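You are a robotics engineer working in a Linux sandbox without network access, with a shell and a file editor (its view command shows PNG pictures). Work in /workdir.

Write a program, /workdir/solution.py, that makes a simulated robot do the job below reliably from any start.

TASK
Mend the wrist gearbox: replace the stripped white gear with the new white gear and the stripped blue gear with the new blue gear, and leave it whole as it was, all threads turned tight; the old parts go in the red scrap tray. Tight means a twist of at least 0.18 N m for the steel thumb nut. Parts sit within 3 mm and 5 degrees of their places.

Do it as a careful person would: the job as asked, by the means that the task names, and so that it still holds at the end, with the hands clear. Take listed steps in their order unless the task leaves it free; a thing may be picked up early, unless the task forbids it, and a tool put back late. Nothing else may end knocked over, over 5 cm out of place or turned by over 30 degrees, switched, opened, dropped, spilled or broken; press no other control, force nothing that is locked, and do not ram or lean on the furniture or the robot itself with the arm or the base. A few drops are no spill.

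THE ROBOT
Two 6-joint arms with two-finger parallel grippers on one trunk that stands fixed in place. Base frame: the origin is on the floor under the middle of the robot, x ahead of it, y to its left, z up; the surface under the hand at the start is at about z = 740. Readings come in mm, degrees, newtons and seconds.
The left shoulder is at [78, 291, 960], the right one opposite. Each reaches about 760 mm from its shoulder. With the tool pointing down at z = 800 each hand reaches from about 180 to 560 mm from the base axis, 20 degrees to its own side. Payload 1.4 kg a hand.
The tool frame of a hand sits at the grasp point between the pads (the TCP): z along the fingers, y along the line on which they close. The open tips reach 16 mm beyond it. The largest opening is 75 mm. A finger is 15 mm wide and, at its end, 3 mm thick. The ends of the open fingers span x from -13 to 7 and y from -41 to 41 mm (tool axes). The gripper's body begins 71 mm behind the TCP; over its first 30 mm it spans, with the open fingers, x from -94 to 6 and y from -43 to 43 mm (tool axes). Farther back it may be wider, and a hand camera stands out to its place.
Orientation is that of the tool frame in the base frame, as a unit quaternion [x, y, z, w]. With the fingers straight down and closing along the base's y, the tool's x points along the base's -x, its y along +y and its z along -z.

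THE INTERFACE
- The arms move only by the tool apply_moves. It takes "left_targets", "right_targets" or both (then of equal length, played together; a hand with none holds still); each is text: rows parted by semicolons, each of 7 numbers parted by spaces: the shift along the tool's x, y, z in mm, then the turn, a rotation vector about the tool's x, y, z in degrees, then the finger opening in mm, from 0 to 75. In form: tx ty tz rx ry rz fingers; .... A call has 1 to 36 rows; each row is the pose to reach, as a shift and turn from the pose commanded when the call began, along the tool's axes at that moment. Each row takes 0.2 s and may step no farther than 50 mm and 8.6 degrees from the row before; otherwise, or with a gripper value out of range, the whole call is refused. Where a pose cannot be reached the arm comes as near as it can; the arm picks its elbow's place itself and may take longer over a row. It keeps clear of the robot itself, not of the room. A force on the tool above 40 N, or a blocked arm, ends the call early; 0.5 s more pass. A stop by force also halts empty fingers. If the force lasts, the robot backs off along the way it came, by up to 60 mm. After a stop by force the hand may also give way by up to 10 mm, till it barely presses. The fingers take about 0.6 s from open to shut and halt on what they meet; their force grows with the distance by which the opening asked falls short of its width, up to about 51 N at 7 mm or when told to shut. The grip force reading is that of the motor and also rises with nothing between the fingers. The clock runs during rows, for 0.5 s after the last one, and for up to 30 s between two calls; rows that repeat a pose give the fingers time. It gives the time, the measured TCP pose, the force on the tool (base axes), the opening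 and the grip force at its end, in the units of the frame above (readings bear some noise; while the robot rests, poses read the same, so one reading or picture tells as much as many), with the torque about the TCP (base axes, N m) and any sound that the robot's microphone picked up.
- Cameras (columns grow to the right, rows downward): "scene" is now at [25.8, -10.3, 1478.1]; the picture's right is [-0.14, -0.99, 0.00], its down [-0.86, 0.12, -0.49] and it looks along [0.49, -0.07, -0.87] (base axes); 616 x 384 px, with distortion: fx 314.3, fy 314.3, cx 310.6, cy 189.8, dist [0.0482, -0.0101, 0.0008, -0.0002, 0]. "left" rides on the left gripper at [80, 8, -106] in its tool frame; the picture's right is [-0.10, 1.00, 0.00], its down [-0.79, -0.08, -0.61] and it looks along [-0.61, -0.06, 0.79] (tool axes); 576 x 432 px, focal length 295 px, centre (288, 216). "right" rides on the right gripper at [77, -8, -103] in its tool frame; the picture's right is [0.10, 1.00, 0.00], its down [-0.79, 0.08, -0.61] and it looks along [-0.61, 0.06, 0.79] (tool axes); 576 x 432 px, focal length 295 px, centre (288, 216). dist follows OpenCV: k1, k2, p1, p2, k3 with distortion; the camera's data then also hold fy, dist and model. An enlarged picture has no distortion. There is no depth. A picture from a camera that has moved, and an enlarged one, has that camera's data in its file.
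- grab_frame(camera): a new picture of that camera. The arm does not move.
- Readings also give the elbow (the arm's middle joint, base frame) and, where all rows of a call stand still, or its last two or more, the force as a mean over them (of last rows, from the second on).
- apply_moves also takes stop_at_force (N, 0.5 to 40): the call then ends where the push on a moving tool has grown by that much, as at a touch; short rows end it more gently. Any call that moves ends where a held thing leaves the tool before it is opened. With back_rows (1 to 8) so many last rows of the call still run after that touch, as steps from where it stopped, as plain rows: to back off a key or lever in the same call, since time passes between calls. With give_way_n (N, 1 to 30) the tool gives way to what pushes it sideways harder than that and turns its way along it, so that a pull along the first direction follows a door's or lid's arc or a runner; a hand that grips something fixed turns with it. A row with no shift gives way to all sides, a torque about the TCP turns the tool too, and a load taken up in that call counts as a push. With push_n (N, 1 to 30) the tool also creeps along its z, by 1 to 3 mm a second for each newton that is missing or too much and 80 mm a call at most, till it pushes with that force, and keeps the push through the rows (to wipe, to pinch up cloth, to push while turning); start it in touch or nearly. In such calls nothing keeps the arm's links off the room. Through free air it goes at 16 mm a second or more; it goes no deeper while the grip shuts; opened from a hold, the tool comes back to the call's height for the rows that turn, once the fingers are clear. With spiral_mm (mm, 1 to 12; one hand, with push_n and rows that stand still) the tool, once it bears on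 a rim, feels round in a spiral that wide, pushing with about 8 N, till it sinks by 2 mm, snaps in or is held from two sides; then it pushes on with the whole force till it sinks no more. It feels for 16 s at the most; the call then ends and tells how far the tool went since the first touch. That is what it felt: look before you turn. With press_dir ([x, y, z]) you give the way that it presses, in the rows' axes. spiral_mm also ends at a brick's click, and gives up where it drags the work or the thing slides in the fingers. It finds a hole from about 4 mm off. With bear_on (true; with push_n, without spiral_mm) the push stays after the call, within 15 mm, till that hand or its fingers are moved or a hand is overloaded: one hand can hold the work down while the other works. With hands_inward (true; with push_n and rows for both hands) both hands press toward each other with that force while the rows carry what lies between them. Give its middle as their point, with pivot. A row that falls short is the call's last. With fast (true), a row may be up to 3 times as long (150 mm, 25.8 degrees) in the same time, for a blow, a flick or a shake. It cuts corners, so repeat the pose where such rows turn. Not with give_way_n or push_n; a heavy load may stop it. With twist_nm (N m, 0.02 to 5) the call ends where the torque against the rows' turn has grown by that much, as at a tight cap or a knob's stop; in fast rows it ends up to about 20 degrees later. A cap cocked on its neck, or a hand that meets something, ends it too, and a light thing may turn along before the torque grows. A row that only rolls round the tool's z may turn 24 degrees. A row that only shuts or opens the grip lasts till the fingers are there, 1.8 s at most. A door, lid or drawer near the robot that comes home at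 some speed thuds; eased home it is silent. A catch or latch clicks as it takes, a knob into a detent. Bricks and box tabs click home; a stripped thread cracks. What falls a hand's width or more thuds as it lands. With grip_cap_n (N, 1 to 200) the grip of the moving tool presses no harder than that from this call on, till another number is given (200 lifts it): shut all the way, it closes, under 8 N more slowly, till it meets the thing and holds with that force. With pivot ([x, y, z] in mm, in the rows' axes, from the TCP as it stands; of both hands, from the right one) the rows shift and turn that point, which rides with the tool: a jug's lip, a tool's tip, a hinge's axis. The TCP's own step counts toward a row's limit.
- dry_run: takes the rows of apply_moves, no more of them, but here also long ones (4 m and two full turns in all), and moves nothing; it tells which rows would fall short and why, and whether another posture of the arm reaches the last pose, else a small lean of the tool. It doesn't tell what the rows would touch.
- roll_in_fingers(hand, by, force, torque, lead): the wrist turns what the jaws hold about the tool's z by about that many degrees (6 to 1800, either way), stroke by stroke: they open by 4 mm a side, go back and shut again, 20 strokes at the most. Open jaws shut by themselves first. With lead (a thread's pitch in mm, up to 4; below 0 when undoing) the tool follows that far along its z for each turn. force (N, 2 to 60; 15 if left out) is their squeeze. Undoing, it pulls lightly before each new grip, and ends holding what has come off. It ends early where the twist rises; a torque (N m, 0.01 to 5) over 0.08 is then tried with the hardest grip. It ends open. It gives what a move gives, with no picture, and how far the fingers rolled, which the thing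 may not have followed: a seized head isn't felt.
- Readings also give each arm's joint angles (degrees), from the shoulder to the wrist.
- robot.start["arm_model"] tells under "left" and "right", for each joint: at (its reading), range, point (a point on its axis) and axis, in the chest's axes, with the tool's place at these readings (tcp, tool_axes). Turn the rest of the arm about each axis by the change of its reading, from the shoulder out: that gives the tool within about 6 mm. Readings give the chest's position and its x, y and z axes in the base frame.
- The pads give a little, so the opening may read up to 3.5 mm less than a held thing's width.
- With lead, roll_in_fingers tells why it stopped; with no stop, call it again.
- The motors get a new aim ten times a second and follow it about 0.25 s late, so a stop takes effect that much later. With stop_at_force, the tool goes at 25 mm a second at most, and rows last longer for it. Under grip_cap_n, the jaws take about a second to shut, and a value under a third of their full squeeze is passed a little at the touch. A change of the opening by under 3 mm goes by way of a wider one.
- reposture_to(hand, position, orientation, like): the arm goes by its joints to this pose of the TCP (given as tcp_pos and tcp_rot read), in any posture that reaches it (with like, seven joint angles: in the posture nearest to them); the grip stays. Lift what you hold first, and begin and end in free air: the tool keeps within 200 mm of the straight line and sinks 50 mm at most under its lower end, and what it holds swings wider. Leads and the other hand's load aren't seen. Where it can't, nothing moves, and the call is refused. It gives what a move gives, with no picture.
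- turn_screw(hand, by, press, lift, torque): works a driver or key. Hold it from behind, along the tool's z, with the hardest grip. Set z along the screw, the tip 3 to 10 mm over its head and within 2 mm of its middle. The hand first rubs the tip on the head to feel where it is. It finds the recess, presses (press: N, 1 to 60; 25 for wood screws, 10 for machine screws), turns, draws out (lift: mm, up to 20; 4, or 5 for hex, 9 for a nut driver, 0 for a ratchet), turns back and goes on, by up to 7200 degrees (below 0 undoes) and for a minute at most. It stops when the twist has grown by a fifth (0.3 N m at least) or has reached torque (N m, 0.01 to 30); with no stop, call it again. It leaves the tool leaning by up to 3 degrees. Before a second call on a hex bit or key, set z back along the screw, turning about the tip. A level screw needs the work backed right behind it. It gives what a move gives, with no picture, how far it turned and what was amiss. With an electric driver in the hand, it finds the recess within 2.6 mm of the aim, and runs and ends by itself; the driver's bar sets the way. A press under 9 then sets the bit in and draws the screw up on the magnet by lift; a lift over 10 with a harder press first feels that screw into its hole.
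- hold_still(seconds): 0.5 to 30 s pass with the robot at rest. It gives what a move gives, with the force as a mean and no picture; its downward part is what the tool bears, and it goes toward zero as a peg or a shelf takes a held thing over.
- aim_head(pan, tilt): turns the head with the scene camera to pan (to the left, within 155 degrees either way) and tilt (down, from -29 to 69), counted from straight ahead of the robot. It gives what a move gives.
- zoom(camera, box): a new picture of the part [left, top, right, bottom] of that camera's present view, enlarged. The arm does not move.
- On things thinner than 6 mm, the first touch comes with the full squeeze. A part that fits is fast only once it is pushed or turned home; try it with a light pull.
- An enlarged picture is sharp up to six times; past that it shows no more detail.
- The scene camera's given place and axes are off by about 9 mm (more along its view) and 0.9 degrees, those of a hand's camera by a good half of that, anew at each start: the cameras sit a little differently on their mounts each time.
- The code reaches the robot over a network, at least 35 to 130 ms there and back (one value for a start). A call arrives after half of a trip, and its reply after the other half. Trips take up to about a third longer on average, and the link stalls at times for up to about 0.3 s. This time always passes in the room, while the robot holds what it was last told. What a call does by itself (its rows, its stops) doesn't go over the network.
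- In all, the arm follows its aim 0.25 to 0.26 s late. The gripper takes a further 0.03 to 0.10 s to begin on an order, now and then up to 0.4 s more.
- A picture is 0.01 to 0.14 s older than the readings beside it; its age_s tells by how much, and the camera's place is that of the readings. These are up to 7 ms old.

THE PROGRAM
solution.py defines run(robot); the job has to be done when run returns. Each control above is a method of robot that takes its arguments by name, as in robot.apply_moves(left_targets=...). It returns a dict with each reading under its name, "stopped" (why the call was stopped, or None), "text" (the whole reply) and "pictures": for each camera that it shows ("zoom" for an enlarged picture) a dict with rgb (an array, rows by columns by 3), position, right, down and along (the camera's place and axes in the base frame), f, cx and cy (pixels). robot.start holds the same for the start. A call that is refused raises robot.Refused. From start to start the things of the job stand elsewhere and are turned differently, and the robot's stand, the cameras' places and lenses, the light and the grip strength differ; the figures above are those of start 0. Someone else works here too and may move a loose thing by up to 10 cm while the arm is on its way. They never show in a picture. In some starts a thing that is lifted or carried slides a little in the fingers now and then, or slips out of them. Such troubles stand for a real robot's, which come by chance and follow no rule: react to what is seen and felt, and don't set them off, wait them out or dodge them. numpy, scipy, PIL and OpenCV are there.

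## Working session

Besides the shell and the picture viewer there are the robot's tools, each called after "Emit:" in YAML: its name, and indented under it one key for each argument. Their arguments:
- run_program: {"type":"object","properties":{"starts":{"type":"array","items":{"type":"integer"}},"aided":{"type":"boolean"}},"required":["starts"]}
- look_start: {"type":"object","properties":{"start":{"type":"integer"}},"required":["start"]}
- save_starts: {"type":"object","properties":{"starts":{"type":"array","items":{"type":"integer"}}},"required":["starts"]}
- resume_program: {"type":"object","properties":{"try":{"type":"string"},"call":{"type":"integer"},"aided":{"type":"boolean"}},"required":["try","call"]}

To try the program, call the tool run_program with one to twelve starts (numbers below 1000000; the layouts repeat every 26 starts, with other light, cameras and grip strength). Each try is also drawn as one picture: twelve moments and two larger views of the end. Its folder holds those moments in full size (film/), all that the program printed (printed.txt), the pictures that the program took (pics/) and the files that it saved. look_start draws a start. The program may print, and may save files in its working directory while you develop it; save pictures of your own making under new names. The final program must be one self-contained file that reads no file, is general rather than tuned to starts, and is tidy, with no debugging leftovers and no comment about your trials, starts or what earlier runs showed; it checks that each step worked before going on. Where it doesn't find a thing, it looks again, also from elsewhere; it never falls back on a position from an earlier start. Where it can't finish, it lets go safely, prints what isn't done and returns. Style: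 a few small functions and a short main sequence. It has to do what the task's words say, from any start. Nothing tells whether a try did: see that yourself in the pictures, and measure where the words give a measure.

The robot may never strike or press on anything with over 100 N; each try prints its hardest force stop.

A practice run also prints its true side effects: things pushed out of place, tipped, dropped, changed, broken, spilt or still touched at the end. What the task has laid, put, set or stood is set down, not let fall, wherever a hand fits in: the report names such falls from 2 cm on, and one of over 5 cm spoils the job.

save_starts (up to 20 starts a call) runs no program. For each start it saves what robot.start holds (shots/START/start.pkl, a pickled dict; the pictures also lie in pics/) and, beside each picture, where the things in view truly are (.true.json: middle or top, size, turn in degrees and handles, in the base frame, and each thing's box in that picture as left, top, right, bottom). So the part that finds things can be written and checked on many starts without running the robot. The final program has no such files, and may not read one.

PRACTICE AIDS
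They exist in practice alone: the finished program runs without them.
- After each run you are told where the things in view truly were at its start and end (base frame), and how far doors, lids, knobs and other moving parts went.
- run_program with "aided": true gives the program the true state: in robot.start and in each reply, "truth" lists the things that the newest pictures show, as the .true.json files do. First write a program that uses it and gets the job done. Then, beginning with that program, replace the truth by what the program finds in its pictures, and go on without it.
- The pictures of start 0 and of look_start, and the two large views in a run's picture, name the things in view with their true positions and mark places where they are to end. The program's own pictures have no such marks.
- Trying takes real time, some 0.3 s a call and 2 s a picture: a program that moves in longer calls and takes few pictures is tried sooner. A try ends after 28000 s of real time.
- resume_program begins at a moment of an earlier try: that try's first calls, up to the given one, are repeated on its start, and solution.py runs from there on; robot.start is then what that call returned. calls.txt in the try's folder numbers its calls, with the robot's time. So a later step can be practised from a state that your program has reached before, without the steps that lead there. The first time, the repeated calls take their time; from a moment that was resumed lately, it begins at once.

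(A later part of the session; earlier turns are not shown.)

```bash
cd /workdir && cat solution.py && cat dev/cfg.json && wc -l dev/mend.py && sed -n 1,420p dev/mend.py
```

```text
import sys
sys.path.insert(0, '/workdir/dev')
import drops


def run(robot):
    drops.run(robot)
{}
1271 dev/mend.py
"""Mend the wrist gearbox: swap its two stripped gears and close it up again.

Lengths are in mm and angles in degrees. A pose is a 4x4 matrix, in the base frame
unless said otherwise. Things are located by fitting their outlines to the edges in
a picture. Each look at the gearbox also corrects the arm's idea of its own pose.
"""
from operator import itemgetter

import cv2
import numpy as np
from numpy.linalg import inv, norm
from scipy.spatial.transform import Rotation
from scipy.stats import qmc

TABLE = 740.0           # height of the work surface
TRAVEL = TABLE + 150    # finger ends clear everything on it at this height
THREAD = 6              # turns (and mm) from a nut's first bite to its seat
TIGHT = 0.33            # N m read on a nut, to have 0.18 beyond the joints' friction
UP = np.array([0.0, 0.0, 1.0])
first, second = itemgetter(0), itemgetter(1)


class Mishap(Exception):
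    """A step did not work out; it may be tried again."""


class Stuck(Exception):
    """The job cannot be finished."""


# ------------------------------------------------------------------ geometry

def unit(v):
    return v / norm(v, axis=-1, keepdims=True)


def pose(shift=(0, 0, 0), turn=(0, 0, 0)):
    T = np.eye(4)
    T[:3, :3] = Rotation.from_rotvec(turn, degrees=True).as_matrix()
    T[:3, 3] = shift
    return T


def frame(origin, axes):
    return pose(origin, Rotation.from_matrix(np.transpose(axes)).as_rotvec(degrees=True))


def twist(T):
    return np.r_[T[:3, 3], Rotation.from_matrix(T[:3, :3]).as_rotvec(degrees=True)]


def apply(T, points):
    return np.asarray(points, float) @ T[:3, :3].T + T[:3, 3]


def nudge(T, shift, turn=(0, 0, 0)):
    """T shifted, and turned about its own origin, along the base's axes."""
    return pose(T[:3, 3] + shift, turn) @ pose(-T[:3, 3]) @ T


def gap(A, B):
    """The shift and turn that nudge B onto A."""
    return np.r_[A[:3, 3] - B[:3, 3], twist(A @ inv(B))[3:]]


def spin(angle):
    return pose(turn=angle * UP)


def heading(v):
    return np.degrees(np.arctan2(v[1], v[0]))


def lean(T):
    """The angle between a frame's z and the vertical."""
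    return np.degrees(np.arccos(min(1, abs(T[2, 2]))))


def wrap(angle):
    return (angle + 180) % 360 - 180


def aim(point, yaw, tilt):
    """The tool with its finger ends at point, leaning by tilt toward the heading yaw."""
    return pose(point, yaw * UP) @ pose(turn=(0, 180 - tilt, 0)) @ pose(-16 * UP)


# ------------------------------------------------------------------ shapes
# An outline is an array of rows: a point on an edge, then that edge's direction.

def line(a, b, step=2.0):
    a, b = np.array(a, float), np.array(b, float)
    n = max(2, int(norm(b - a) / step))
    return np.c_[a + (np.arange(n)[:, None] + 0.5) / n * (b - a), np.tile(unit(b - a), (n, 1))]


def ring(radius, z, y=0):
    a = np.linspace(0, 2 * np.pi, max(12, int(4 * radius)), endpoint=False)
    cos, sin = np.cos(a), np.sin(a)
    return np.c_[radius * cos, radius * sin + y, 0 * a + z, -sin, cos, 0 * a]


def rectangle(x, y, z, corner=0):
    return np.vstack([line((s * x, corner - y, z), (s * x, y - corner, z), 3) for s in (-1, 1)]
                     + [line((corner - x, s * y, z), (x - corner, s * y, z)) for s in (-1, 1)])


def moved(T, outline):
    return np.c_[apply(T, outline[:, :3]), outline[:, 3:] @ T[:3, :3].T]


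def teeth():
    """The outline of a 30-tooth wheel, 8 mm thick."""
    flank = np.array([[21.6, 1.02, 7.9, 1, -0.08, 0], [23.2, 0.65, 7.9, 0.92, -0.39, 0],
                      [23.2, 0.65, 0, 0.92, -0.39, 0]])
    tooth = np.vstack([flank, flank * [1, -1, 1, 1, -1, 1], [23.9, 0, 7.9, 0, 1, 0],
                       [23.9, 0, 0, 0, 1, 0], [20.6, 2.16, 7.9, -0.1, 1, 0]])
    return np.vstack([moved(spin(angle), tooth) for angle in range(0, 360, 12)])


class Rod:
    """An upright cylinder."""

    def __init__(self, radius, low, high, y=0):
        self.radius, self.low, self.high, self.axis = radius, low, high, np.array([0, y, 0.0])

    def outline(self, eye):
        toward = (eye - self.axis) * [1, 1, 0]
        cos = min(1, self.radius / norm(toward))
        along, across = unit(toward) * cos, np.cross(UP, unit(toward)) * np.sqrt(1 - cos ** 2)
        feet = [self.axis + self.radius * (along + s * across) for s in (-1, 1)]
        return np.vstack([ring(self.radius, z, self.axis[1]) for z in (self.low, self.high)]
                         + [line(p + self.low * UP, p + self.high * UP) for p in feet])

    def hides(self, points, rays):
        span = (np.array([self.low + 0.25, self.high - 0.25]) - points[:, 2:]) / rays[:, 2:]
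        enter, leave = np.sort(span).clip(0, 1).T
        start, way = (points - self.axis)[:, :2], rays[:, :2]
        t = np.clip(-(start * way).sum(1) / (way ** 2).sum(1), enter, leave)
        return (leave > enter) & (norm(start + t[:, None] * way, axis=1) < self.radius - 0.25)

    def distance(self, points):
        out = norm((points - self.axis)[:, :2], axis=1) - self.radius
        return np.hypot(out.clip(0), (points[:, 2] - self.high).clip(0))


class Block:
    """A box between two corners."""

    def __init__(self, low, high):
        self.low, self.high = np.array(low, float), np.array(high, float)

    def hides(self, points, rays):
        a, b = (self.low + 0.25 - points) / rays, (self.high - 0.25 - points) / rays
        return np.minimum(a, b).max(1).clip(0) < np.maximum(a, b).min(1).clip(max=1)

    def distance(self, points):
        return norm(points - points.clip(self.low, self.high), axis=1)


class Thing:
    """A shape with its origin in the middle of its underside, and its pose, if known.

    rods and marks make up its outline, bulk is the rest of its body, top is the flat
    outline by which it is spotted from afar, and tint is its log colour over the table's.
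    """

    def __init__(self, name, top, tint, rods=(), bulk=(), marks=()):
        self.name, self.top, self.tint = name, top, np.array(tint)
        self.rods, self.solids, self.marks = list(rods), [*rods, *bulk], list(marks)
        radii = norm(top[:, :2], axis=1)
        self.round, self.size, self.height = np.ptp(radii) < 1, radii.max(), top[0, 2]
        self.pose = None

    def outline(self, eye):
        return np.vstack([rod.outline(eye) for rod in self.rods] + self.marks)

    def hides(self, points, eye, place):
        points, eye = apply(inv(place), points), apply(inv(place), eye)
        return np.any([solid.hides(points, eye - points + 1e-6) for solid in self.solids], axis=0)

    def distance(self, points):
        points = apply(inv(self.pose), points)
        return np.min([solid.distance(points) for solid in self.solids], axis=0)


class Part(Thing):
    """A loose part of the gearbox.

    seat is its (y, z) there and entry the height of the pin that it goes onto. It is
    gripped from the height grip_z up, where it is width wide.
    """

    def __init__(self, name, seat, entry, grip_z, width, **shape):
        super().__init__(name, **shape)
        self.seat, self.entry, self.grip_z, self.width = pose((0, *seat)), entry, grip_z, width
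        self.opening = width + 13
        self.where = 'gearbox'

    def grasp(self, yaw, tilt):
        """The tool's pose on it. The flatter the fingers lie, the farther in and up they go."""
        top = max([self.height] + [rod.high for rod in self.rods])
        height = np.interp(tilt, (45, 62), (self.grip_z + 5.5 * np.sin(np.radians(tilt)), top - 2))
        return aim(apply(spin(yaw), (np.interp(tilt, (25, 55), (0, 3.5)), 0, height)), yaw, tilt)


def gear(name, tint, seat, hub_radius, hub_low, grip_z):
    high = 79 - seat[1]
    return Part(name, seat, 88.5, grip_z, 2 * hub_radius - 1, top=ring(23, 8), tint=tint,
                rods=[Rod(hub_radius, hub_low, high)], bulk=[Rod(22.5, 0, 7.9), Rod(10.5, 8, hub_low)],
                marks=[teeth(), ring(3.15, high)])


def thumb_nut(name, y):
    return Part(name, (y, 88), 100, 4, 25, top=ring(13, 15), tint=(-0.4, -0.3, -0.2),
                rods=[Rod(12.95, 4.8, 15)], bulk=[Rod(8.1, 0, 4.8)],
                marks=[ring(8.1, 0), ring(3.2, 15), moved(spin(15), ring(3.2, 15))])


def bearing_bar():
    top = rectangle(14.9, 101.9, 8)
    holes = [ring(3.5, 8, y) for y in (-88, -31.5, 0, 31.5, 88)]
    return Part('bearing bar', (0, 80), 100, 0.5, 30, top=top, tint=(-0.9, -0.85, -0.75),
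                bulk=[Block((-14.9, -101.9, 0), (14.9, 101.9, 8))],
                marks=[top, rectangle(14.9, 101.9, 0), *holes])


def casing():
    label = [(-30.4, 9.2, 6), (-30.4, -72.2, 6), (-30.4, -72.2, 26.3), (-30.4, 9.2, 26.3)]
    rods, marks = [], [line(label[i - 1], label[i], 2.5) for i in range(4)]
    for s in (-1, 1):
        rods += [Rod(6.95, 40, 80, 88 * s), Rod(2.95, 80, 98.3, 88 * s)]
        marks += [ring(1.9, 99.9, 88 * s), ring(4.55, 8.5, 114 * s),
                  line((-10, 123.7 * s, 5.5), (10, 123.7 * s, 5.5))]
    for y, collar in ((-31.5, 58.8), (0, 49.8), (31.5, 40.9)):
        rods += [Rod(5.5, 40, collar, y), Rod(3, collar, 85.3, y)]
        marks += [ring(1.4, 88.5, y)]
    bulk = [Block((-30, -102, 0), (30, 102, 39.5)), Block((-12, -124, 0), (12, 124, 5.5)),
            Block((30, 48, 0), (83, 78, 36)), Rod(10.5, 40, 49, 63)]
    return Thing('gearbox', rectangle(14.9, 101.9, 88), (-0.9, -0.85, -0.75), rods, bulk, marks)


def scrap_tray():
    rim = rectangle(54.5, 74.5, 27.5, corner=12)
    walls = [Block((x - 1, -73, 0), (x + 1, 73, 27.5)) for x in (-52, 52)]
    walls += [Block((-53, y - 1, 0), (53, y + 1, 27.5)) for y in (-72, 72)]
    return Thing('red scrap tray', rim, (0, -0.7, -0.65), bulk=[Block((-52, -72, 0), (52, 72, 4)), *walls],
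                 marks=[rim, rectangle(53.5, 73.5, 3, corner=12)])


# ------------------------------------------------------------------ fitting outlines

class View:
    """A picture with the pose of its camera. Pixels under the given hulls are not used."""

    def __init__(self, picture, camera, hulls=()):
        self.image = cv2.GaussianBlur(picture['rgb'].astype(np.float32), (0, 0), 0.8)
        self.camera, self.eye, self.f = camera, camera[:3, 3], picture['f']
        self.centre = np.array([picture['cx'], picture['cy']]) - 0.5
        self.size = np.array(self.image.shape[1::-1])
        self.clear = np.zeros(self.image.shape[:2], np.uint8)
        self.clear[3:-3, 3:-3] = 1
        for hull in hulls:
            cv2.fillConvexPoly(self.clear, cv2.convexHull(self.project(hull).astype(np.int32)), 0)

    def project(self, points):
        p = apply(inv(self.camera), points)
        return p[..., :2] / p[..., 2:].clip(1) * self.f + self.centre

    def sample(self, uv):
        return cv2.remap(self.image, uv.astype(np.float32), None, cv2.INTER_LINEAR,
                         borderMode=cv2.BORDER_REPLICATE)

    def shows(self, uv):
        uv = uv.clip(0, self.size - 1).astype(int)
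        return self.clear[uv[..., 1], uv[..., 0]] > 0

    def trace(self, outline):
        """Which rows of an outline are in the picture, their pixels and their normals."""
        uv = self.project(outline[:, :3])
        along = unit(self.project(outline[:, :3] + 0.05 * outline[:, 3:]) - uv + 1e-12)
        seen = self.shows(uv)
        return seen, uv[seen], along[seen, ::-1] * [1, -1]

    def crossings(self, uv, normals, reach):
        """Offsets and strengths (0 to 1) of the picture's edges along each normal."""
        steps = np.arange(-reach - 2, reach + 3)
        across = uv[:, None] + steps[:, None] * normals[:, None]
        profile = np.mean([self.sample(across + k * normals[:, None, ::-1] * [1, -1]) for k in range(-2, 3)], 0)
        slope = norm(profile[:, 2:] - profile[:, :-2], axis=2)
        a, b, c = slope[:, :-2], slope[:, 1:-1], slope[:, 2:]
        peak = (b > a) & (b >= c)
        contrast = (b / (profile[:, 2:-2].mean(2) + 25)) ** 2
        return (steps[2:-2] + peak * 0.5 * (a - c) / np.minimum(a - 2 * b + c, -1e-9),
                peak * contrast / (contrast + 0.06 ** 2))


def edge_maps(image, clear, shrink):
    """How much more edge than usual each pixel has, for twelve directions."""
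    smooth = cv2.GaussianBlur(np.log(image + 25), (0, 0), 0.4 * shrink)
    gx, gy = cv2.Sobel(smooth, -1, 1, 0) / 4, cv2.Sobel(smooth, -1, 0, 1) / 4
    xx, xy, yy = (gx * gx).sum(2), (gx * gy).sum(2), (gy * gy).sum(2)
    maps = []
    for angle in np.arange(12) * np.pi / 6:
        aligned = ((xx - yy) * np.cos(angle) + 2 * xy * np.sin(angle)).clip(0) / (xx + yy + 1e-9)
        edge = (aligned ** 4 * (xx + yy) / (xx + yy + 0.06 ** 2) * clear).astype(np.float32)
        edge = cv2.resize(edge, None, fx=1 / shrink, fy=1 / shrink, interpolation=cv2.INTER_AREA)
        maps.append(cv2.GaussianBlur(edge, (0, 0), 0.8) - 0.7 * cv2.blur(edge, (13, 13)))
    return np.array(maps)


def direction_bins(normals):
    return np.round(np.arctan2(normals[:, 1], normals[:, 0]) / np.pi * 12).astype(int) % 12


def rough_poses(view, outline, guess, doubt, reach):
    """Likely poses: samples around the guess, each slid over the picture to its best match."""
    shrink = 2 if reach < 70 else 3
    r = int(reach / shrink)
    maps = np.pad(edge_maps(view.image, view.clear, shrink), ((0, 0), (r, r + 1), (r, r + 1)))
    windows = np.lib.stride_tricks.sliding_window_view(maps, (2 * r + 1, 2 * r + 1), (1, 2))
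    middle = outline[:, :3].mean(0)
    pixel = view.project(apply(guess, middle))

    def slid(T, uv):
        ray = view.camera[:3, :3] @ np.r_[(uv - view.centre) / view.f, 1]
        turn = np.degrees(np.cross(unit(apply(T, middle) - view.eye), unit(ray)))
        return pose(view.eye, turn) @ pose(-view.eye) @ T

    ranked = []
    for x in (qmc.Halton(6, seed=0).random(64) - 0.5) * 3.4 @ np.linalg.cholesky(doubt).T:
        T = slid(guess @ pose(x[:3], x[3:]), pixel)
        _, uv, normals = view.trace(moved(T, outline))
        u, v = np.round((uv + 0.5) / shrink - 0.5).astype(int).T
        match = windows[direction_bins(normals), v, u].sum(0)
        shift = (np.array(np.unravel_index(match.argmax(), match.shape))[::-1] - r) * shrink
        ranked.append((match.max(), slid(T, pixel + shift)))
    return [T for _, T in sorted(ranked, key=first)[-6:]]


def refine(views, outline, T, guess, doubt, slack):
    """Pull an outline onto the edges within slack pixels: pose, score (0 to 1), covariance."""
    for tolerance in np.geomspace(slack, 0.7, 2 + int(2 * np.log(slack))):
        matches = []
        for view in views:
            width = max(0.7, tolerance * (view.f / views[0].f) ** 0.5)
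            seen, uv, normals = view.trace(moved(T, outline))
            if seen.any():
                matches.append((view, width, outline[seen, :3], uv, normals,
                                *view.crossings(uv, normals, int(2.5 * width) + 2)))
        for _ in range(3):
            hessian, hits = inv(doubt), [np.zeros(10)]
            pull = -hessian @ twist(inv(guess) @ T)
            for view, width, points, uv, normals, offsets, strengths in matches:
                misses = offsets - ((view.project(apply(T, points)) - uv) * normals).sum(1)[:, None]
                weights = strengths * np.exp(-0.5 * (misses / width) ** 2)
                miss, hit = misses[np.arange(len(uv)), weights.argmax(1)], weights.max(1)
                in_camera = inv(view.camera) @ T
                p = apply(in_camera, points)
                slope = np.c_[normals, -(normals * p[:, :2]).sum(1) / p[:, 2]] * view.f / p[:, 2:]
                slope = slope @ in_camera[:3, :3]
                J = np.c_[slope, np.radians(np.cross(points, slope))]
                weighted = J.T * hit / (2 * width) ** 2
                hessian, pull = hessian + weighted @ J, pull + weighted @ miss
                hits.append(hit)
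            step = np.linalg.solve(hessian, pull)
            T = T @ pose(step[:3], step[3:])
    return T, np.concatenate(hits).mean(), inv(hessian)


def fit(views, outline, guess, doubt):
    """Fit an outline whose pose is guess, with the covariance doubt in its own frame."""
    doubt = np.diag(np.square(doubt)) if np.ndim(doubt) == 1 else doubt
    middle, best = outline[:, :3].mean(0), (guess, -1, doubt)
    shifts = [views[0].project(apply(guess @ pose(x[:3], x[3:]), middle)) for x in np.linalg.cholesky(doubt).T]
    spread = norm(shifts - views[0].project(apply(guess, middle)))
    for share in (1, 0.5, 0.25):
        starts = rough_poses(views[0], outline, best[0], doubt * share ** 2, min(150, 8 + 2.2 * share * spread))
        T = max((refine(views[:1], outline, T, guess, doubt, 3) for T in starts), key=second)[0]
        best = max(best, refine(views, outline, T, guess, doubt, 1.5), key=second)
        if not 0.25 < best[1] < 0.62:
            break
    return best


# ------------------------------------------------------------------ cameras

class Camera:
    """The head's camera, or that of a hand."""

    def __init__(self, robot, name, hand=None):
        self.robot, self.name, self.hand = robot, name, hand
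        self.picture = robot.start['pictures'][name]

    def pose(self):
        if self.hand:
            return self.hand.camera_pose()
        return frame(self.picture['position'], [self.picture[axis] for axis in ('right', 'down', 'along')])

    def view(self, picture):
        return View(picture, self.pose(), self.hand.finger_hulls() if self.hand else ())

    def wide(self):
        if self.hand:
            self.hand.settle()
        self.picture = self.robot.grab_frame(camera=self.name)['pictures'][self.name]
        return self.view(self.picture)

    def zoom(self, point, half_width):
        """A picture that reaches half_width mm to the left and right of point."""
        if self.hand:
            self.hand.settle()
        wide = View(self.picture, self.pose())
        depth = max(50, apply(inv(wide.camera), point)[2])
        half = np.clip(half_width / depth * wide.f / wide.size[0], 0.08, 0.49) * wide.size
        centre = wide.project(point).clip(half, wide.size - half)
        box = [int(edge) for edge in np.r_[centre - half, centre + half]]
        return self.view(self.robot.zoom(camera=self.name, box=box)['pictures']['zoom'])
```

```bash
cd /workdir && sed -n 420,860p dev/mend.py
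```

```text
class Survey:
    """Views of the bench, laid out as a map seen from above."""
    CELL = 2
    GRID = np.dstack(np.meshgrid(np.arange(240, 860, CELL), np.arange(-620, 620, CELL)))

    def __init__(self, views):
        self.views = views

    def map(self, height):
        points = np.dstack([self.GRID, np.full(self.GRID.shape[:2], TABLE + height)])
        image, known = np.zeros(points.shape, np.float32), np.zeros(points.shape[:2], np.uint8)
        for view in self.views:
            uv = view.project(points)
            fresh = view.shows(uv) & (known == 0)
            image[fresh], known[fresh] = view.sample(uv)[fresh], 1
        return image, cv2.erode(known, np.ones((5, 5)))

    def read(self, layer, points):
        u, v = np.moveaxis(((points[..., :2] - self.GRID[0, 0]) / self.CELL).astype(int), -1, 0)
        return layer[v.clip(0, layer.shape[0] - 1), u.clip(0, layer.shape[1] - 1)]

    def spots(self, thing, count=6):
        """The poses at which the map looks most like the top of a thing, best first."""
        image, known = self.map(thing.height)
        maps = np.pad(edge_maps(image, known, 1), ((0, 0), (60, 60), (60, 60)))
        windows = np.lib.stride_tricks.sliding_window_view(maps, known.shape, (1, 2))
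        tint = np.log(image + 25) - np.log(cv2.medianBlur(image.astype(np.uint8), 151) + 25.0)
        like = np.exp(-(norm(tint - thing.tint, axis=2) / (0.3 + 0.4 * norm(thing.tint))) ** 2)
        yaws, scores = range(-90, -89 if thing.round else 90, 3), []
        for yaw in yaws:
            top = moved(spin(yaw), thing.top)
            cells = np.round(top[:, :2] / self.CELL).astype(int) + 60
            bins = direction_bins(top[:, 4:2:-1] * [1, -1])
            inside = cv2.fillConvexPoly(np.zeros((121, 121)), cv2.convexHull(cells.astype(np.int32)), 1)
            scores.append(sum(windows[b, v, u] for b, (u, v) in zip(bins, cells)) / len(top)
                          * cv2.filter2D(like, -1, inside / inside.sum()))
        best, spots = np.max(scores, axis=0), []
        for _ in range(count):
            v, u = np.unravel_index(best.argmax(), best.shape)
            spots.append(pose((*self.GRID[v, u], TABLE), yaws[np.argmax([s[v, u] for s in scores])] * UP))
            best[norm(self.GRID - self.GRID[v, u], axis=2) < 1.5 * thing.size] = -1
        return spots

    def room(self, things):
        """Each cell's distance from what is neither bare table nor one of things; below 0 inside it."""
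        image, known = self.map(0)
        smooth = cv2.GaussianBlur(np.log(image + 25), (0, 0), 0.7)
        slope = np.hypot(norm(cv2.Sobel(smooth, -1, 1, 0), axis=2), norm(cv2.Sobel(smooth, -1, 0, 1), axis=2))
        bare = ((slope < 0.45) & (known > 0)).astype(np.uint8)
        floor = np.dstack([self.GRID, np.full(known.shape, TABLE)]).reshape(-1, 3)
        for thing in things:
            covered = thing.hides(floor, self.views[0].eye, thing.pose).reshape(known.shape)
            bare |= cv2.dilate(covered.astype(np.uint8), np.ones((17, 17)))
        _, labels, stats, _ = cv2.connectedComponentsWithStats(cv2.erode(bare, np.ones((13, 13))))
        table = cv2.dilate((labels == 1 + stats[1:, cv2.CC_STAT_AREA].argmax()).astype(np.uint8), np.ones((13, 13)))
        table = cv2.morphologyEx(table, cv2.MORPH_CLOSE, np.ones((7, 7)))
        outside, inside = (cv2.distanceTransform(mask, cv2.DIST_L2, 5) for mask in (table, 1 - table))
        return (outside - inside) * self.CELL


# ------------------------------------------------------------------ arms

# One finger, shut, in the tool frame: corners of its pad, then of its back.
FINGER = np.array([[5.7, 0, 16], [-5.2, 0.05, 16.1], [-19.6, 0.15, -0.1], [-45, 2, -29], [-70, 0, -62],
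                   [5.9, 3.05, 15], [6, 7.67, -11], [6.2, 16.6, -32.7], [6, 34, -62]])
# The gripper's body, and the camera on its stalk.
BODY = np.array([[x, y, z] for x in (-94, -44, 6) for y in (-45, 0, 45) for z in (-71, -130)]
                + [[x, 0, -106] for x in (25, 45, 65)]
                + [[88 + x, y, -112 + z] for x, z in ((-14, 0), (0, 14), (14, 0)) for y in (-18, 18)], float)


def fingers(opening, rows):
    """Points or outline rows of a shut finger, as those of both fingers at an opening."""
    rows = rows + np.eye(rows.shape[1])[1] * opening / 2
    return rows, rows * np.resize([1, -1, 1], rows.shape[1])


class Chain:
    """An arm's kinematics."""
    JOINTS = [0, 1, 3, 4, 5, 6]

    def __init__(self, model, chest):
        self.rest, self.limits = np.array(model['at'])[self.JOINTS], np.array(model['range'])[self.JOINTS]
        self.points = np.array(model['point'])[self.JOINTS] + chest
        self.axes = unit(np.array(model['axis'])[self.JOINTS])
        self.tool = frame(np.add(model['tcp'], chest), model['tool_axes'])

    def forward(self, angles):
        """The tool's pose, and how it moves per degree of each joint."""
        T, axes, points = np.eye(4), [], []
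        turns = Rotation.from_rotvec(self.axes * (angles - self.rest)[:, None], degrees=True).as_matrix()
        for axis, point, turn in zip(self.axes, self.points, turns):
            axes.append(T[:3, :3] @ axis)
            points.append(apply(T, point))
            T[:3] = T[:3] @ np.block([[turn, (point - turn @ point)[:, None]], [np.eye(4)[3]]])
        T = T @ self.tool
        return T, np.c_[np.radians(np.cross(axes, T[:3, 3] - points)), axes].T

    def solve(self, target, angles, margin=0):
        """Joint angles for a pose, kept margin from their limits, and whether they reach it."""
        scale = np.array([1, 1, 1, 3.5, 3.5, 3.5])
        for _ in range(30):
            T, J = self.forward(angles)
            error, J = gap(target, T) * scale, J * scale[:, None]
            if norm(error) < 0.3:
                return angles, True
            angles = angles + np.linalg.solve(J.T @ J + (0.002 + 0.0005 * error @ error) * np.eye(6), J.T @ error)
            angles = angles.clip(self.limits[:, 0] + margin, self.limits[:, 1] - margin)
        return angles, False


class Hand:
    """One arm. Poses given to it and by it are true ones, not those that its motors read."""
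    # The spread of what the readings miss: joint offsets, the frame's offset, the
    # camera's turn on its mount, sag under load, and the joints' play.
    ERRORS = np.array([0.7, 1, 1, 2, 2, 2.5, 15, 15, 8, 0.3, 0.3, 1, 0.4, 0.4, 0.4,
                       0.5, 0.5, 0.5, 0.13, 0.05, 0.05, 0.1, 0.12, 0.15])

    def __init__(self, robot, name, side):
        self.robot, self.name, self.side, self.reply = robot, name, side, robot.start
        self.chain = Chain(robot.start['arm_model'][name], robot.start['chest position'])
        self.camera = Camera(robot, name, self)
        self.mount = frame((79.5, 7.6 * side, -105.3), [[-0.0965 * side, 0.9953, 0],
                           [-0.787, -0.0765 * side, -0.612], [-0.609, -0.059 * side, 0.791]])
        self.errors, self.doubt = np.zeros(len(self.ERRORS)), np.diag(self.ERRORS ** 2)
        self.command, self.in_step, self.opening = self.read_pose(), False, 75
        self.last_look, self.parked, self.still = self.angles(), False, True
        self.part, self.grasp = None, None      # what it holds, and its pose in that part's frame

    def get(self, reading):
        return np.array(self.reply[f'{self.name}_{reading}'])

    def angles(self):
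        return self.get('joint angles')[Chain.JOINTS]

    def read_pose(self):
        return pose(self.get('tcp_pos'), Rotation.from_quat(self.get('tcp_rot')).as_rotvec(degrees=True))

    def effect(self, angles):
        """How far each of the errors moves the tool."""
        T, J = self.chain.forward(angles)
        rigid = np.eye(6)
        rigid[:3, 3:] = np.radians(np.cross(np.eye(3), T[:3, 3] - (450, 0, TABLE + 60))).T
        return np.hstack([J, rigid, np.zeros((6, 3)), J[:, 1:4] * -J[2, 1:4] / 5.2, J])

    def pose(self, errors=None):
        offset = self.effect(self.angles()) @ (self.errors if errors is None else errors)
        return nudge(self.read_pose(), offset[:3], offset[3:])

    def camera_pose(self, errors=None):
        errors = self.errors if errors is None else errors
        return self.pose(errors) @ self.mount @ pose(turn=errors[12:15])

    def finger_hulls(self):
        pieces = FINGER[[0, 1, 2, 5, 6]] + [0, 0, 1], FINGER[[2, 3, 4, 6, 7, 8]]
        pieces = [np.vstack([piece + [0, y, 0] for y in (-0.7, 1)]) for piece in pieces]
        hulls = [hull for piece in pieces for hull in fingers(self.get('opening'), piece)]
        return [apply(self.pose(), hull) for hull in hulls + [BODY[BODY[:, 0] < 10]]]

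    def solve(self, target):
        """The command that brings the tool to a pose, and the joint angles near it."""
        command, angles = target, self.chain.rest
        for _ in range(2):
            angles, _ = self.chain.solve(command, angles)
            offset = -self.effect(angles) @ self.errors
            command = nudge(target, offset[:3], offset[3:])
        return command, angles

    def strain(self, target):
        """How much too straight the elbow is at a pose to feel well; infinite if it is out of reach."""
        angles, reached = self.chain.solve(*self.solve(target), margin=5)
        return max(0, 55 - angles[2]) if reached and angles[2] > 22 else np.inf

    def reaches(self, target):
        return self.strain(target) < np.inf

    def update(self, reply):
        """Take in new readings, and follow the held part."""
        self.reply, part = reply, self.part
        if part and self.get('opening') < part.width - 5:
            self.part, part.pose, part.where = None, None, 'table'
            raise Mishap(f'the {part.name} slipped out of the fingers')
        if part:
            part.pose = self.pose() @ inv(self.grasp)

    def settle(self):
        """Come to rest for a picture, which is a little older than the readings."""
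        for _ in range(4):
            if not self.still:
                before = self.read_pose()
                self.update(self.robot.hold_still(seconds=0.5))
                self.still = norm(gap(self.read_pose(), before)) < 2

    def play(self, commands, openings, **options):
        """Run through commands. Returns whether one of the stops asked for has ended it."""
        rows = [' '.join(f'{value:.2f}' for value in (*twist(inv(self.command) @ command), opening))
                for command, opening in zip(commands, openings)]
        self.reply = self.robot.apply_moves(**{f'{self.name}_targets': ';'.join(rows)}, **options)
        self.command, self.opening, self.parked, self.still = commands[-1], openings[-1], False, False
        stopped = self.reply['stopped']
        if stopped or 'push_n' in options or 'out of reach' in self.reply['text']:
            self.command, self.in_step = self.read_pose(), False
        self.update(self.reply)
        if stopped and not options:
            raise Mishap(f'the {self.name} arm was stopped: {stopped}')
        return bool(stopped)

    def glide(self, command, opening=None, step=30, rest=0, **options):
        way = gap(command, self.command)
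        n = int(np.ceil(max(1, norm(way[:3]) / step, norm(way[3:]) / 8)))
        n = min(n, 36 - rest)
        commands = [nudge(self.command, *np.split(way * min(1, k / n), 2)) for k in range(1, n + rest + 1)]
        return self.play(commands, [self.opening if opening is None else opening] * len(commands), **options)

    def move(self, target, **options):
        return self.glide(self.solve(target)[0], **options)

    def feel(self, target, beyond=0):
        """Go down to a pose, or a little beyond, till the tool touches; how high over it that is.

        The joints' friction can pass for a light touch, so an early one is tried again harder.
        """
        for force in (8, 12, 17):
            stopped = self.move(nudge(target, -beyond * UP), step=4, stop_at_force=force)
            height = gap(self.pose(), target)[2]
            if not stopped or height < 2:
                break
        return height

    def rise(self, height, **options):
        return self.glide(nudge(self.command, height * UP), **options)

    def grip(self, opening):
        self.glide(self.command, opening)

    def turn(self, point, angle, **options):
        """Turn about the upright through a point."""
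        pivot = apply(self.command @ inv(self.pose()), point)
        whole = [pose(pivot, a * UP) @ pose(-pivot) @ self.command
                 for a in np.linspace(0, angle, 2 + int(abs(angle) / 7))[1:]]
        return self.play(whole + whole[-1:], [self.opening] * (len(whole) + 1), **options)

    def resync(self):
        """After a stop it is not known exactly what is commanded; command the present pose afresh."""
        if not self.in_step:
            self.command, self.in_step, self.still = self.read_pose(), True, False
            self.update(self.robot.reposture_to(
                hand=self.name, position=self.get('tcp_pos').tolist(), orientation=self.get('tcp_rot').tolist(),
                like=self.get('joint angles').tolist()))

    def travel(self, target, opening=None):
        """Go up (and inward, at the end of the arm's reach), across, and down to a target."""
        for inward in (0, 25, 25):
            ends = apply(self.pose(), 16 * UP)
            if ends[2] < TRAVEL - 10:
                way = (TRAVEL - ends[2]) * UP + inward * unit((self.chain.points[0] - ends) * [1, 1, 0])
                self.glide(nudge(self.command, way))
            self.resync()
        drop = TRAVEL - apply(target, 16 * UP)[2]
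        if drop > 10:
            self.move(nudge(target, drop * UP), opening=opening, step=40)
            self.resync()
        self.move(target, opening=opening, rest=1)

    def park(self):
        """Stand aside, out of the other arm's way and out of the head's view."""
        if not self.parked:
            tool = self.pose()
            self.travel(pose((240, 470 * self.side, TRAVEL + 60), (15 * self.side - heading(-tool[:3, 0])) * UP)
                        @ pose(-tool[:3, 3]) @ tool)
            self.parked = True

    def find_mount(self):
        """Find where the camera sits, from the outline of the fingers."""
        outline = np.vstack([line(FINGER[a], FINGER[b], 1.5) for a, b in ((0, 1), (1, 2), (2, 3), (5, 6), (6, 7))]
                            + [line(FINGER[0] + [0, 0.2, 0], FINGER[0] + [0, 1, 0], 0.2)])
        view = self.camera.zoom(self.pose()[:3, 3], 50)
        view.clear[3:-3, 3:-3] = 1
        tool, score, _ = fit([view], np.vstack(fingers(self.get('opening'), outline)), self.pose(),
                             [5, 5, 5, 0.4, 0.4, 0.4])
        if score < 0.6:
            raise Mishap(f'the {self.name} camera does not make out its fingers')
        self.mount = inv(tool) @ self.pose() @ self.mount

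    def correct(self, views, outline, place):
        """Update the errors (a Kalman step) from views of an outline that is known to be at place."""
        keep = np.r_[np.ones(18), np.exp(-np.abs(self.angles() - self.last_look) / 0.3 - 0.3)]
        self.errors, self.last_look = self.errors * keep, self.angles()
        self.doubt = self.doubt * np.outer(keep, keep) + np.diag(self.ERRORS ** 2 * (1 - keep ** 2))
        H = np.transpose([twist(inv(place) @ views[0].camera @ inv(self.camera_pose(self.errors + 0.1 * e)) @ place)
                          for e in np.eye(len(self.errors))]) / 0.1
        expected = H @ self.doubt @ H.T + np.diag([0.2, 0.2, 0.2, 0.06, 0.06, 0.06]) ** 2
        seen, score, noise = fit(views, outline, place, 2 * expected)
        if score < 0.5:
            self.doubt = self.doubt + np.diag(0.3 * self.ERRORS) ** 2
            raise Mishap(f'the {self.name} camera does not make out the gearbox')
        gain = self.doubt @ H.T @ inv(expected + 4 * noise)
        self.errors = self.errors + gain @ twist(inv(place) @ seen)
        self.doubt = self.doubt - gain @ H @ self.doubt


# ------------------------------------------------------------------ the bench

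class Bench:
    """What is known of the things, and how to see and reach them."""

    def __init__(self, robot):
        self.robot, self.head = robot, Camera(robot, 'scene')
        self.hands = [Hand(robot, 'left', 1), Hand(robot, 'right', -1)]
        self.box, self.tray, self.bar = casing(), scrap_tray(), bearing_bar()
        self.nuts = [thumb_nut('left thumb nut', 88), thumb_nut('right thumb nut', -88)]
        self.brass = gear('brass gear', (-0.1, -0.4, -1.2), (-31.5, 59), 12, 8, 9.5)
        self.old_blue = gear('stripped blue gear', (-0.9, -0.6, -0.2), (0, 50), 6.6, 17, 18.5)
        self.old_white = gear('stripped white gear', (-0.2, -0.2, -0.2), (31.5, 41), 6.6, 17, 23)
        self.new_blue = gear('new blue gear', (-0.9, -0.45, 0.1), (0, 50), 6.6, 17, 18.5)
        self.new_white = gear('new white gear', (0.23, 0.27, 0.33), (31.5, 41), 6.6, 17, 23)
        self.new_blue.where = self.new_white.where = 'table'
        self.parts = [*self.nuts, self.bar, self.brass, self.old_blue, self.old_white, self.new_white, self.new_blue]
        self.survey = self.room = None

    def known(self, but=None):
        return [thing for thing in (self.box, self.tray, *self.parts) if thing.pose is not None and thing is not but]

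    def outline(self, thing, place, eye):
        """What an eye sees of a thing at place, in the thing's frame. The gearbox includes its parts."""
        shapes = [(thing, place)]
        if thing is self.box:
            shapes += [(part, place @ (part.seat if part.pose is None else inv(thing.pose) @ part.pose))
                       for part in self.parts if part.where == 'gearbox']
        rows = [moved(T, shape.outline(apply(inv(T), eye))) for shape, T in shapes]
        rows = np.vstack([edges if shape is thing or not shape.round else
                          edges[norm(edges[:, :2] - T[:2, 3], axis=1) < 20] for (shape, T), edges in zip(shapes, rows)])
        for shape, T in {**{other: other.pose for other in self.known()}, **dict(shapes)}.items():
            rows = rows[~shape.hides(rows[:, :3], eye, T)]
        return moved(inv(place), rows)

    def see(self, camera, thing, guess, doubt):
        """A thing's pose from a close look near a guess, and how well it fits there."""
        view = camera.zoom(apply(guess, thing.height / 2 * UP), 1.3 * thing.size + 2.5 * doubt[0] + 15)
        outline = self.outline(thing, guess, view.eye)
        if view.trace(moved(guess, outline))[0].sum() < 25:
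            return guess, 0
        return fit([view], outline, guess, doubt)[:2]

    def vantages(self):
        """Cameras with a survey of the bench: the head's, then those of the hands."""
        for hand in self.hands:
            hand.park()
        for pan in (0, 15):
            self.robot.aim_head(pan=pan, tilt=55)
            self.head.wide()
            yield self.head, Survey([self.head.zoom(np.array([490, y, TABLE]), 400) for y in (-290, 270)])
        for hand in self.hands:
            for point, yaw in (((420, 330), -60), ((330, 150), 10)):
                hand.travel(aim((point[0], point[1] * hand.side, TRAVEL + 40), yaw * hand.side, 10))
                yield hand.camera, Survey([hand.camera.wide()])
            hand.park()

    def spot(self, camera, survey, thing):
        """Look closely at the likely spots in a survey; whether the thing is at one of them."""
        eye = camera.pose()[:3, 3]
        for guess in survey.spots(thing):
            if any(norm(other.pose[:3, 3] - guess[:3, 3]) < 20 for other in self.known(but=thing)):
                continue
            guess = guess if guess[0, 0] > 0 else guess @ spin(180)
            place, score = self.see(camera, thing, guess, [3, 3, 8, 1, 1, 3.6 if thing.round else 1.5])
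            if score > 0.4:
                origin = eye + (place[:3, 3] - eye) * (TABLE - eye[2]) / (place[2, 3] - eye[2])
                thing.pose = pose(origin, heading(place[:3, 0]) * UP)
                return True
        return False

    def find(self, *things):
        """Search the bench for things."""
        for thing in things:
            thing.pose = None
        for camera, survey in self.vantages():
            for thing in things:
                if thing.pose is None and self.spot(camera, survey, thing) and thing is self.box:
                    for part in self.parts:
                        part.pose = thing.pose @ part.seat if part.where == 'gearbox' else part.pose
            if camera is self.head:
                self.survey = survey
            missing = [thing.name for thing in things if thing.pose is None]
            if not missing:
                held = [hand.part for hand in self.hands]
                self.room = self.survey.room([thing for thing in self.known() if thing not in held])
                return
        raise Stuck('cannot find the ' + ' or the '.join(missing))

    def orient(self, hand, point):
        """Correct a hand's idea of its pose by a look at the gearbox near a point."""
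        views = [hand.camera.wide(), hand.camera.zoom((point + apply(self.box.pose, 60 * UP)) / 2, 85)]
        hand.correct(views, self.outline(self.box, self.box.pose, views[0].eye), self.box.pose)

    def use(self, hand):
        for other in self.hands:
            if other is not hand:
                other.park()

    def awkwardness(self, hand, part, place, tool):
        """The cost of working with the tool so on a part at place; infinite where it has no room."""
        ribs = np.vstack([line(FINGER[a], FINGER[b], 8)[:, :3] for a, b in ((1, 2), (2, 3), (3, 4), (5, 6), (6, 7), (7, 8))])
        points = apply(tool, np.vstack([BODY, *fingers(part.opening, np.vstack([FINGER, ribs]))]))
        others = self.known(but=part)
        clutter = self.survey.read(self.room, points) + 0.3 * (points[:, 2] - TABLE)
        room = np.min([other.distance(points) for other in others] + [clutter], axis=0)
        room[:len(BODY)] = np.minimum(room[:len(BODY)] - 5, points[:len(BODY), 2] - TABLE)
        if room.min() < 1:
            return np.inf
        eye, top = apply(tool, hand.mount[:3, 3]) + 45 * UP, apply(place, part.top[::4, :3])
        hidden = np.any([other.hides(top, eye, other.pose) for other in others], axis=0).mean()
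        facing = wrap(heading(-tool[:3, 0]) - 0.7 * heading(place[:3, 3] - hand.chain.points[0]))
        tight = (20 - room[:len(BODY)].min()).clip(0) + 2 * (10 - room.min()).clip(0)
        return 0.15 * abs(facing) + tight + 40 * hidden

    def stance(self, hand, part, place, grasp):
        """The best pose of the tool for a grasp on a part at place, after its cost."""
        radial, options = heading(place[:3, 3] - hand.chain.points[0]), []
        ahead = radial - heading(-(place @ grasp)[:3, 0])
        for angle in ahead + np.arange(-90, 91, 15) if part.round else (0,):
            tool = place @ spin(angle) @ grasp
            options.append((self.awkwardness(hand, part, place, tool), tool))
        best = np.inf, None
        for cost, tool in sorted(options, key=first):
            if cost < best[0] and hand.reaches(nudge(tool, (TRAVEL - tool[2, 3]) * UP)):
                best = min(best, (cost + hand.strain(tool), tool), key=first)
        return best

    def plan_pick(self, part, goal):
        """The hand and the pose to take a part with, if possible such that it also reaches the goal."""
        plans = []
        for hand in self.hands:
            for yaw in (0,) if part.round else (-90, 90):
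                for tilt in (22, 28, 34, 40, 46, 52, 57, 61, 63):
                    grasp = part.grasp(yaw, tilt)
                    cost = tilt + 6 * hand.parked
                    if all(cost < plan[0] for plan in plans):
                        pick, tool = self.stance(hand, part, part.pose, grasp)
                        if tool is not None and goal is not None:
```

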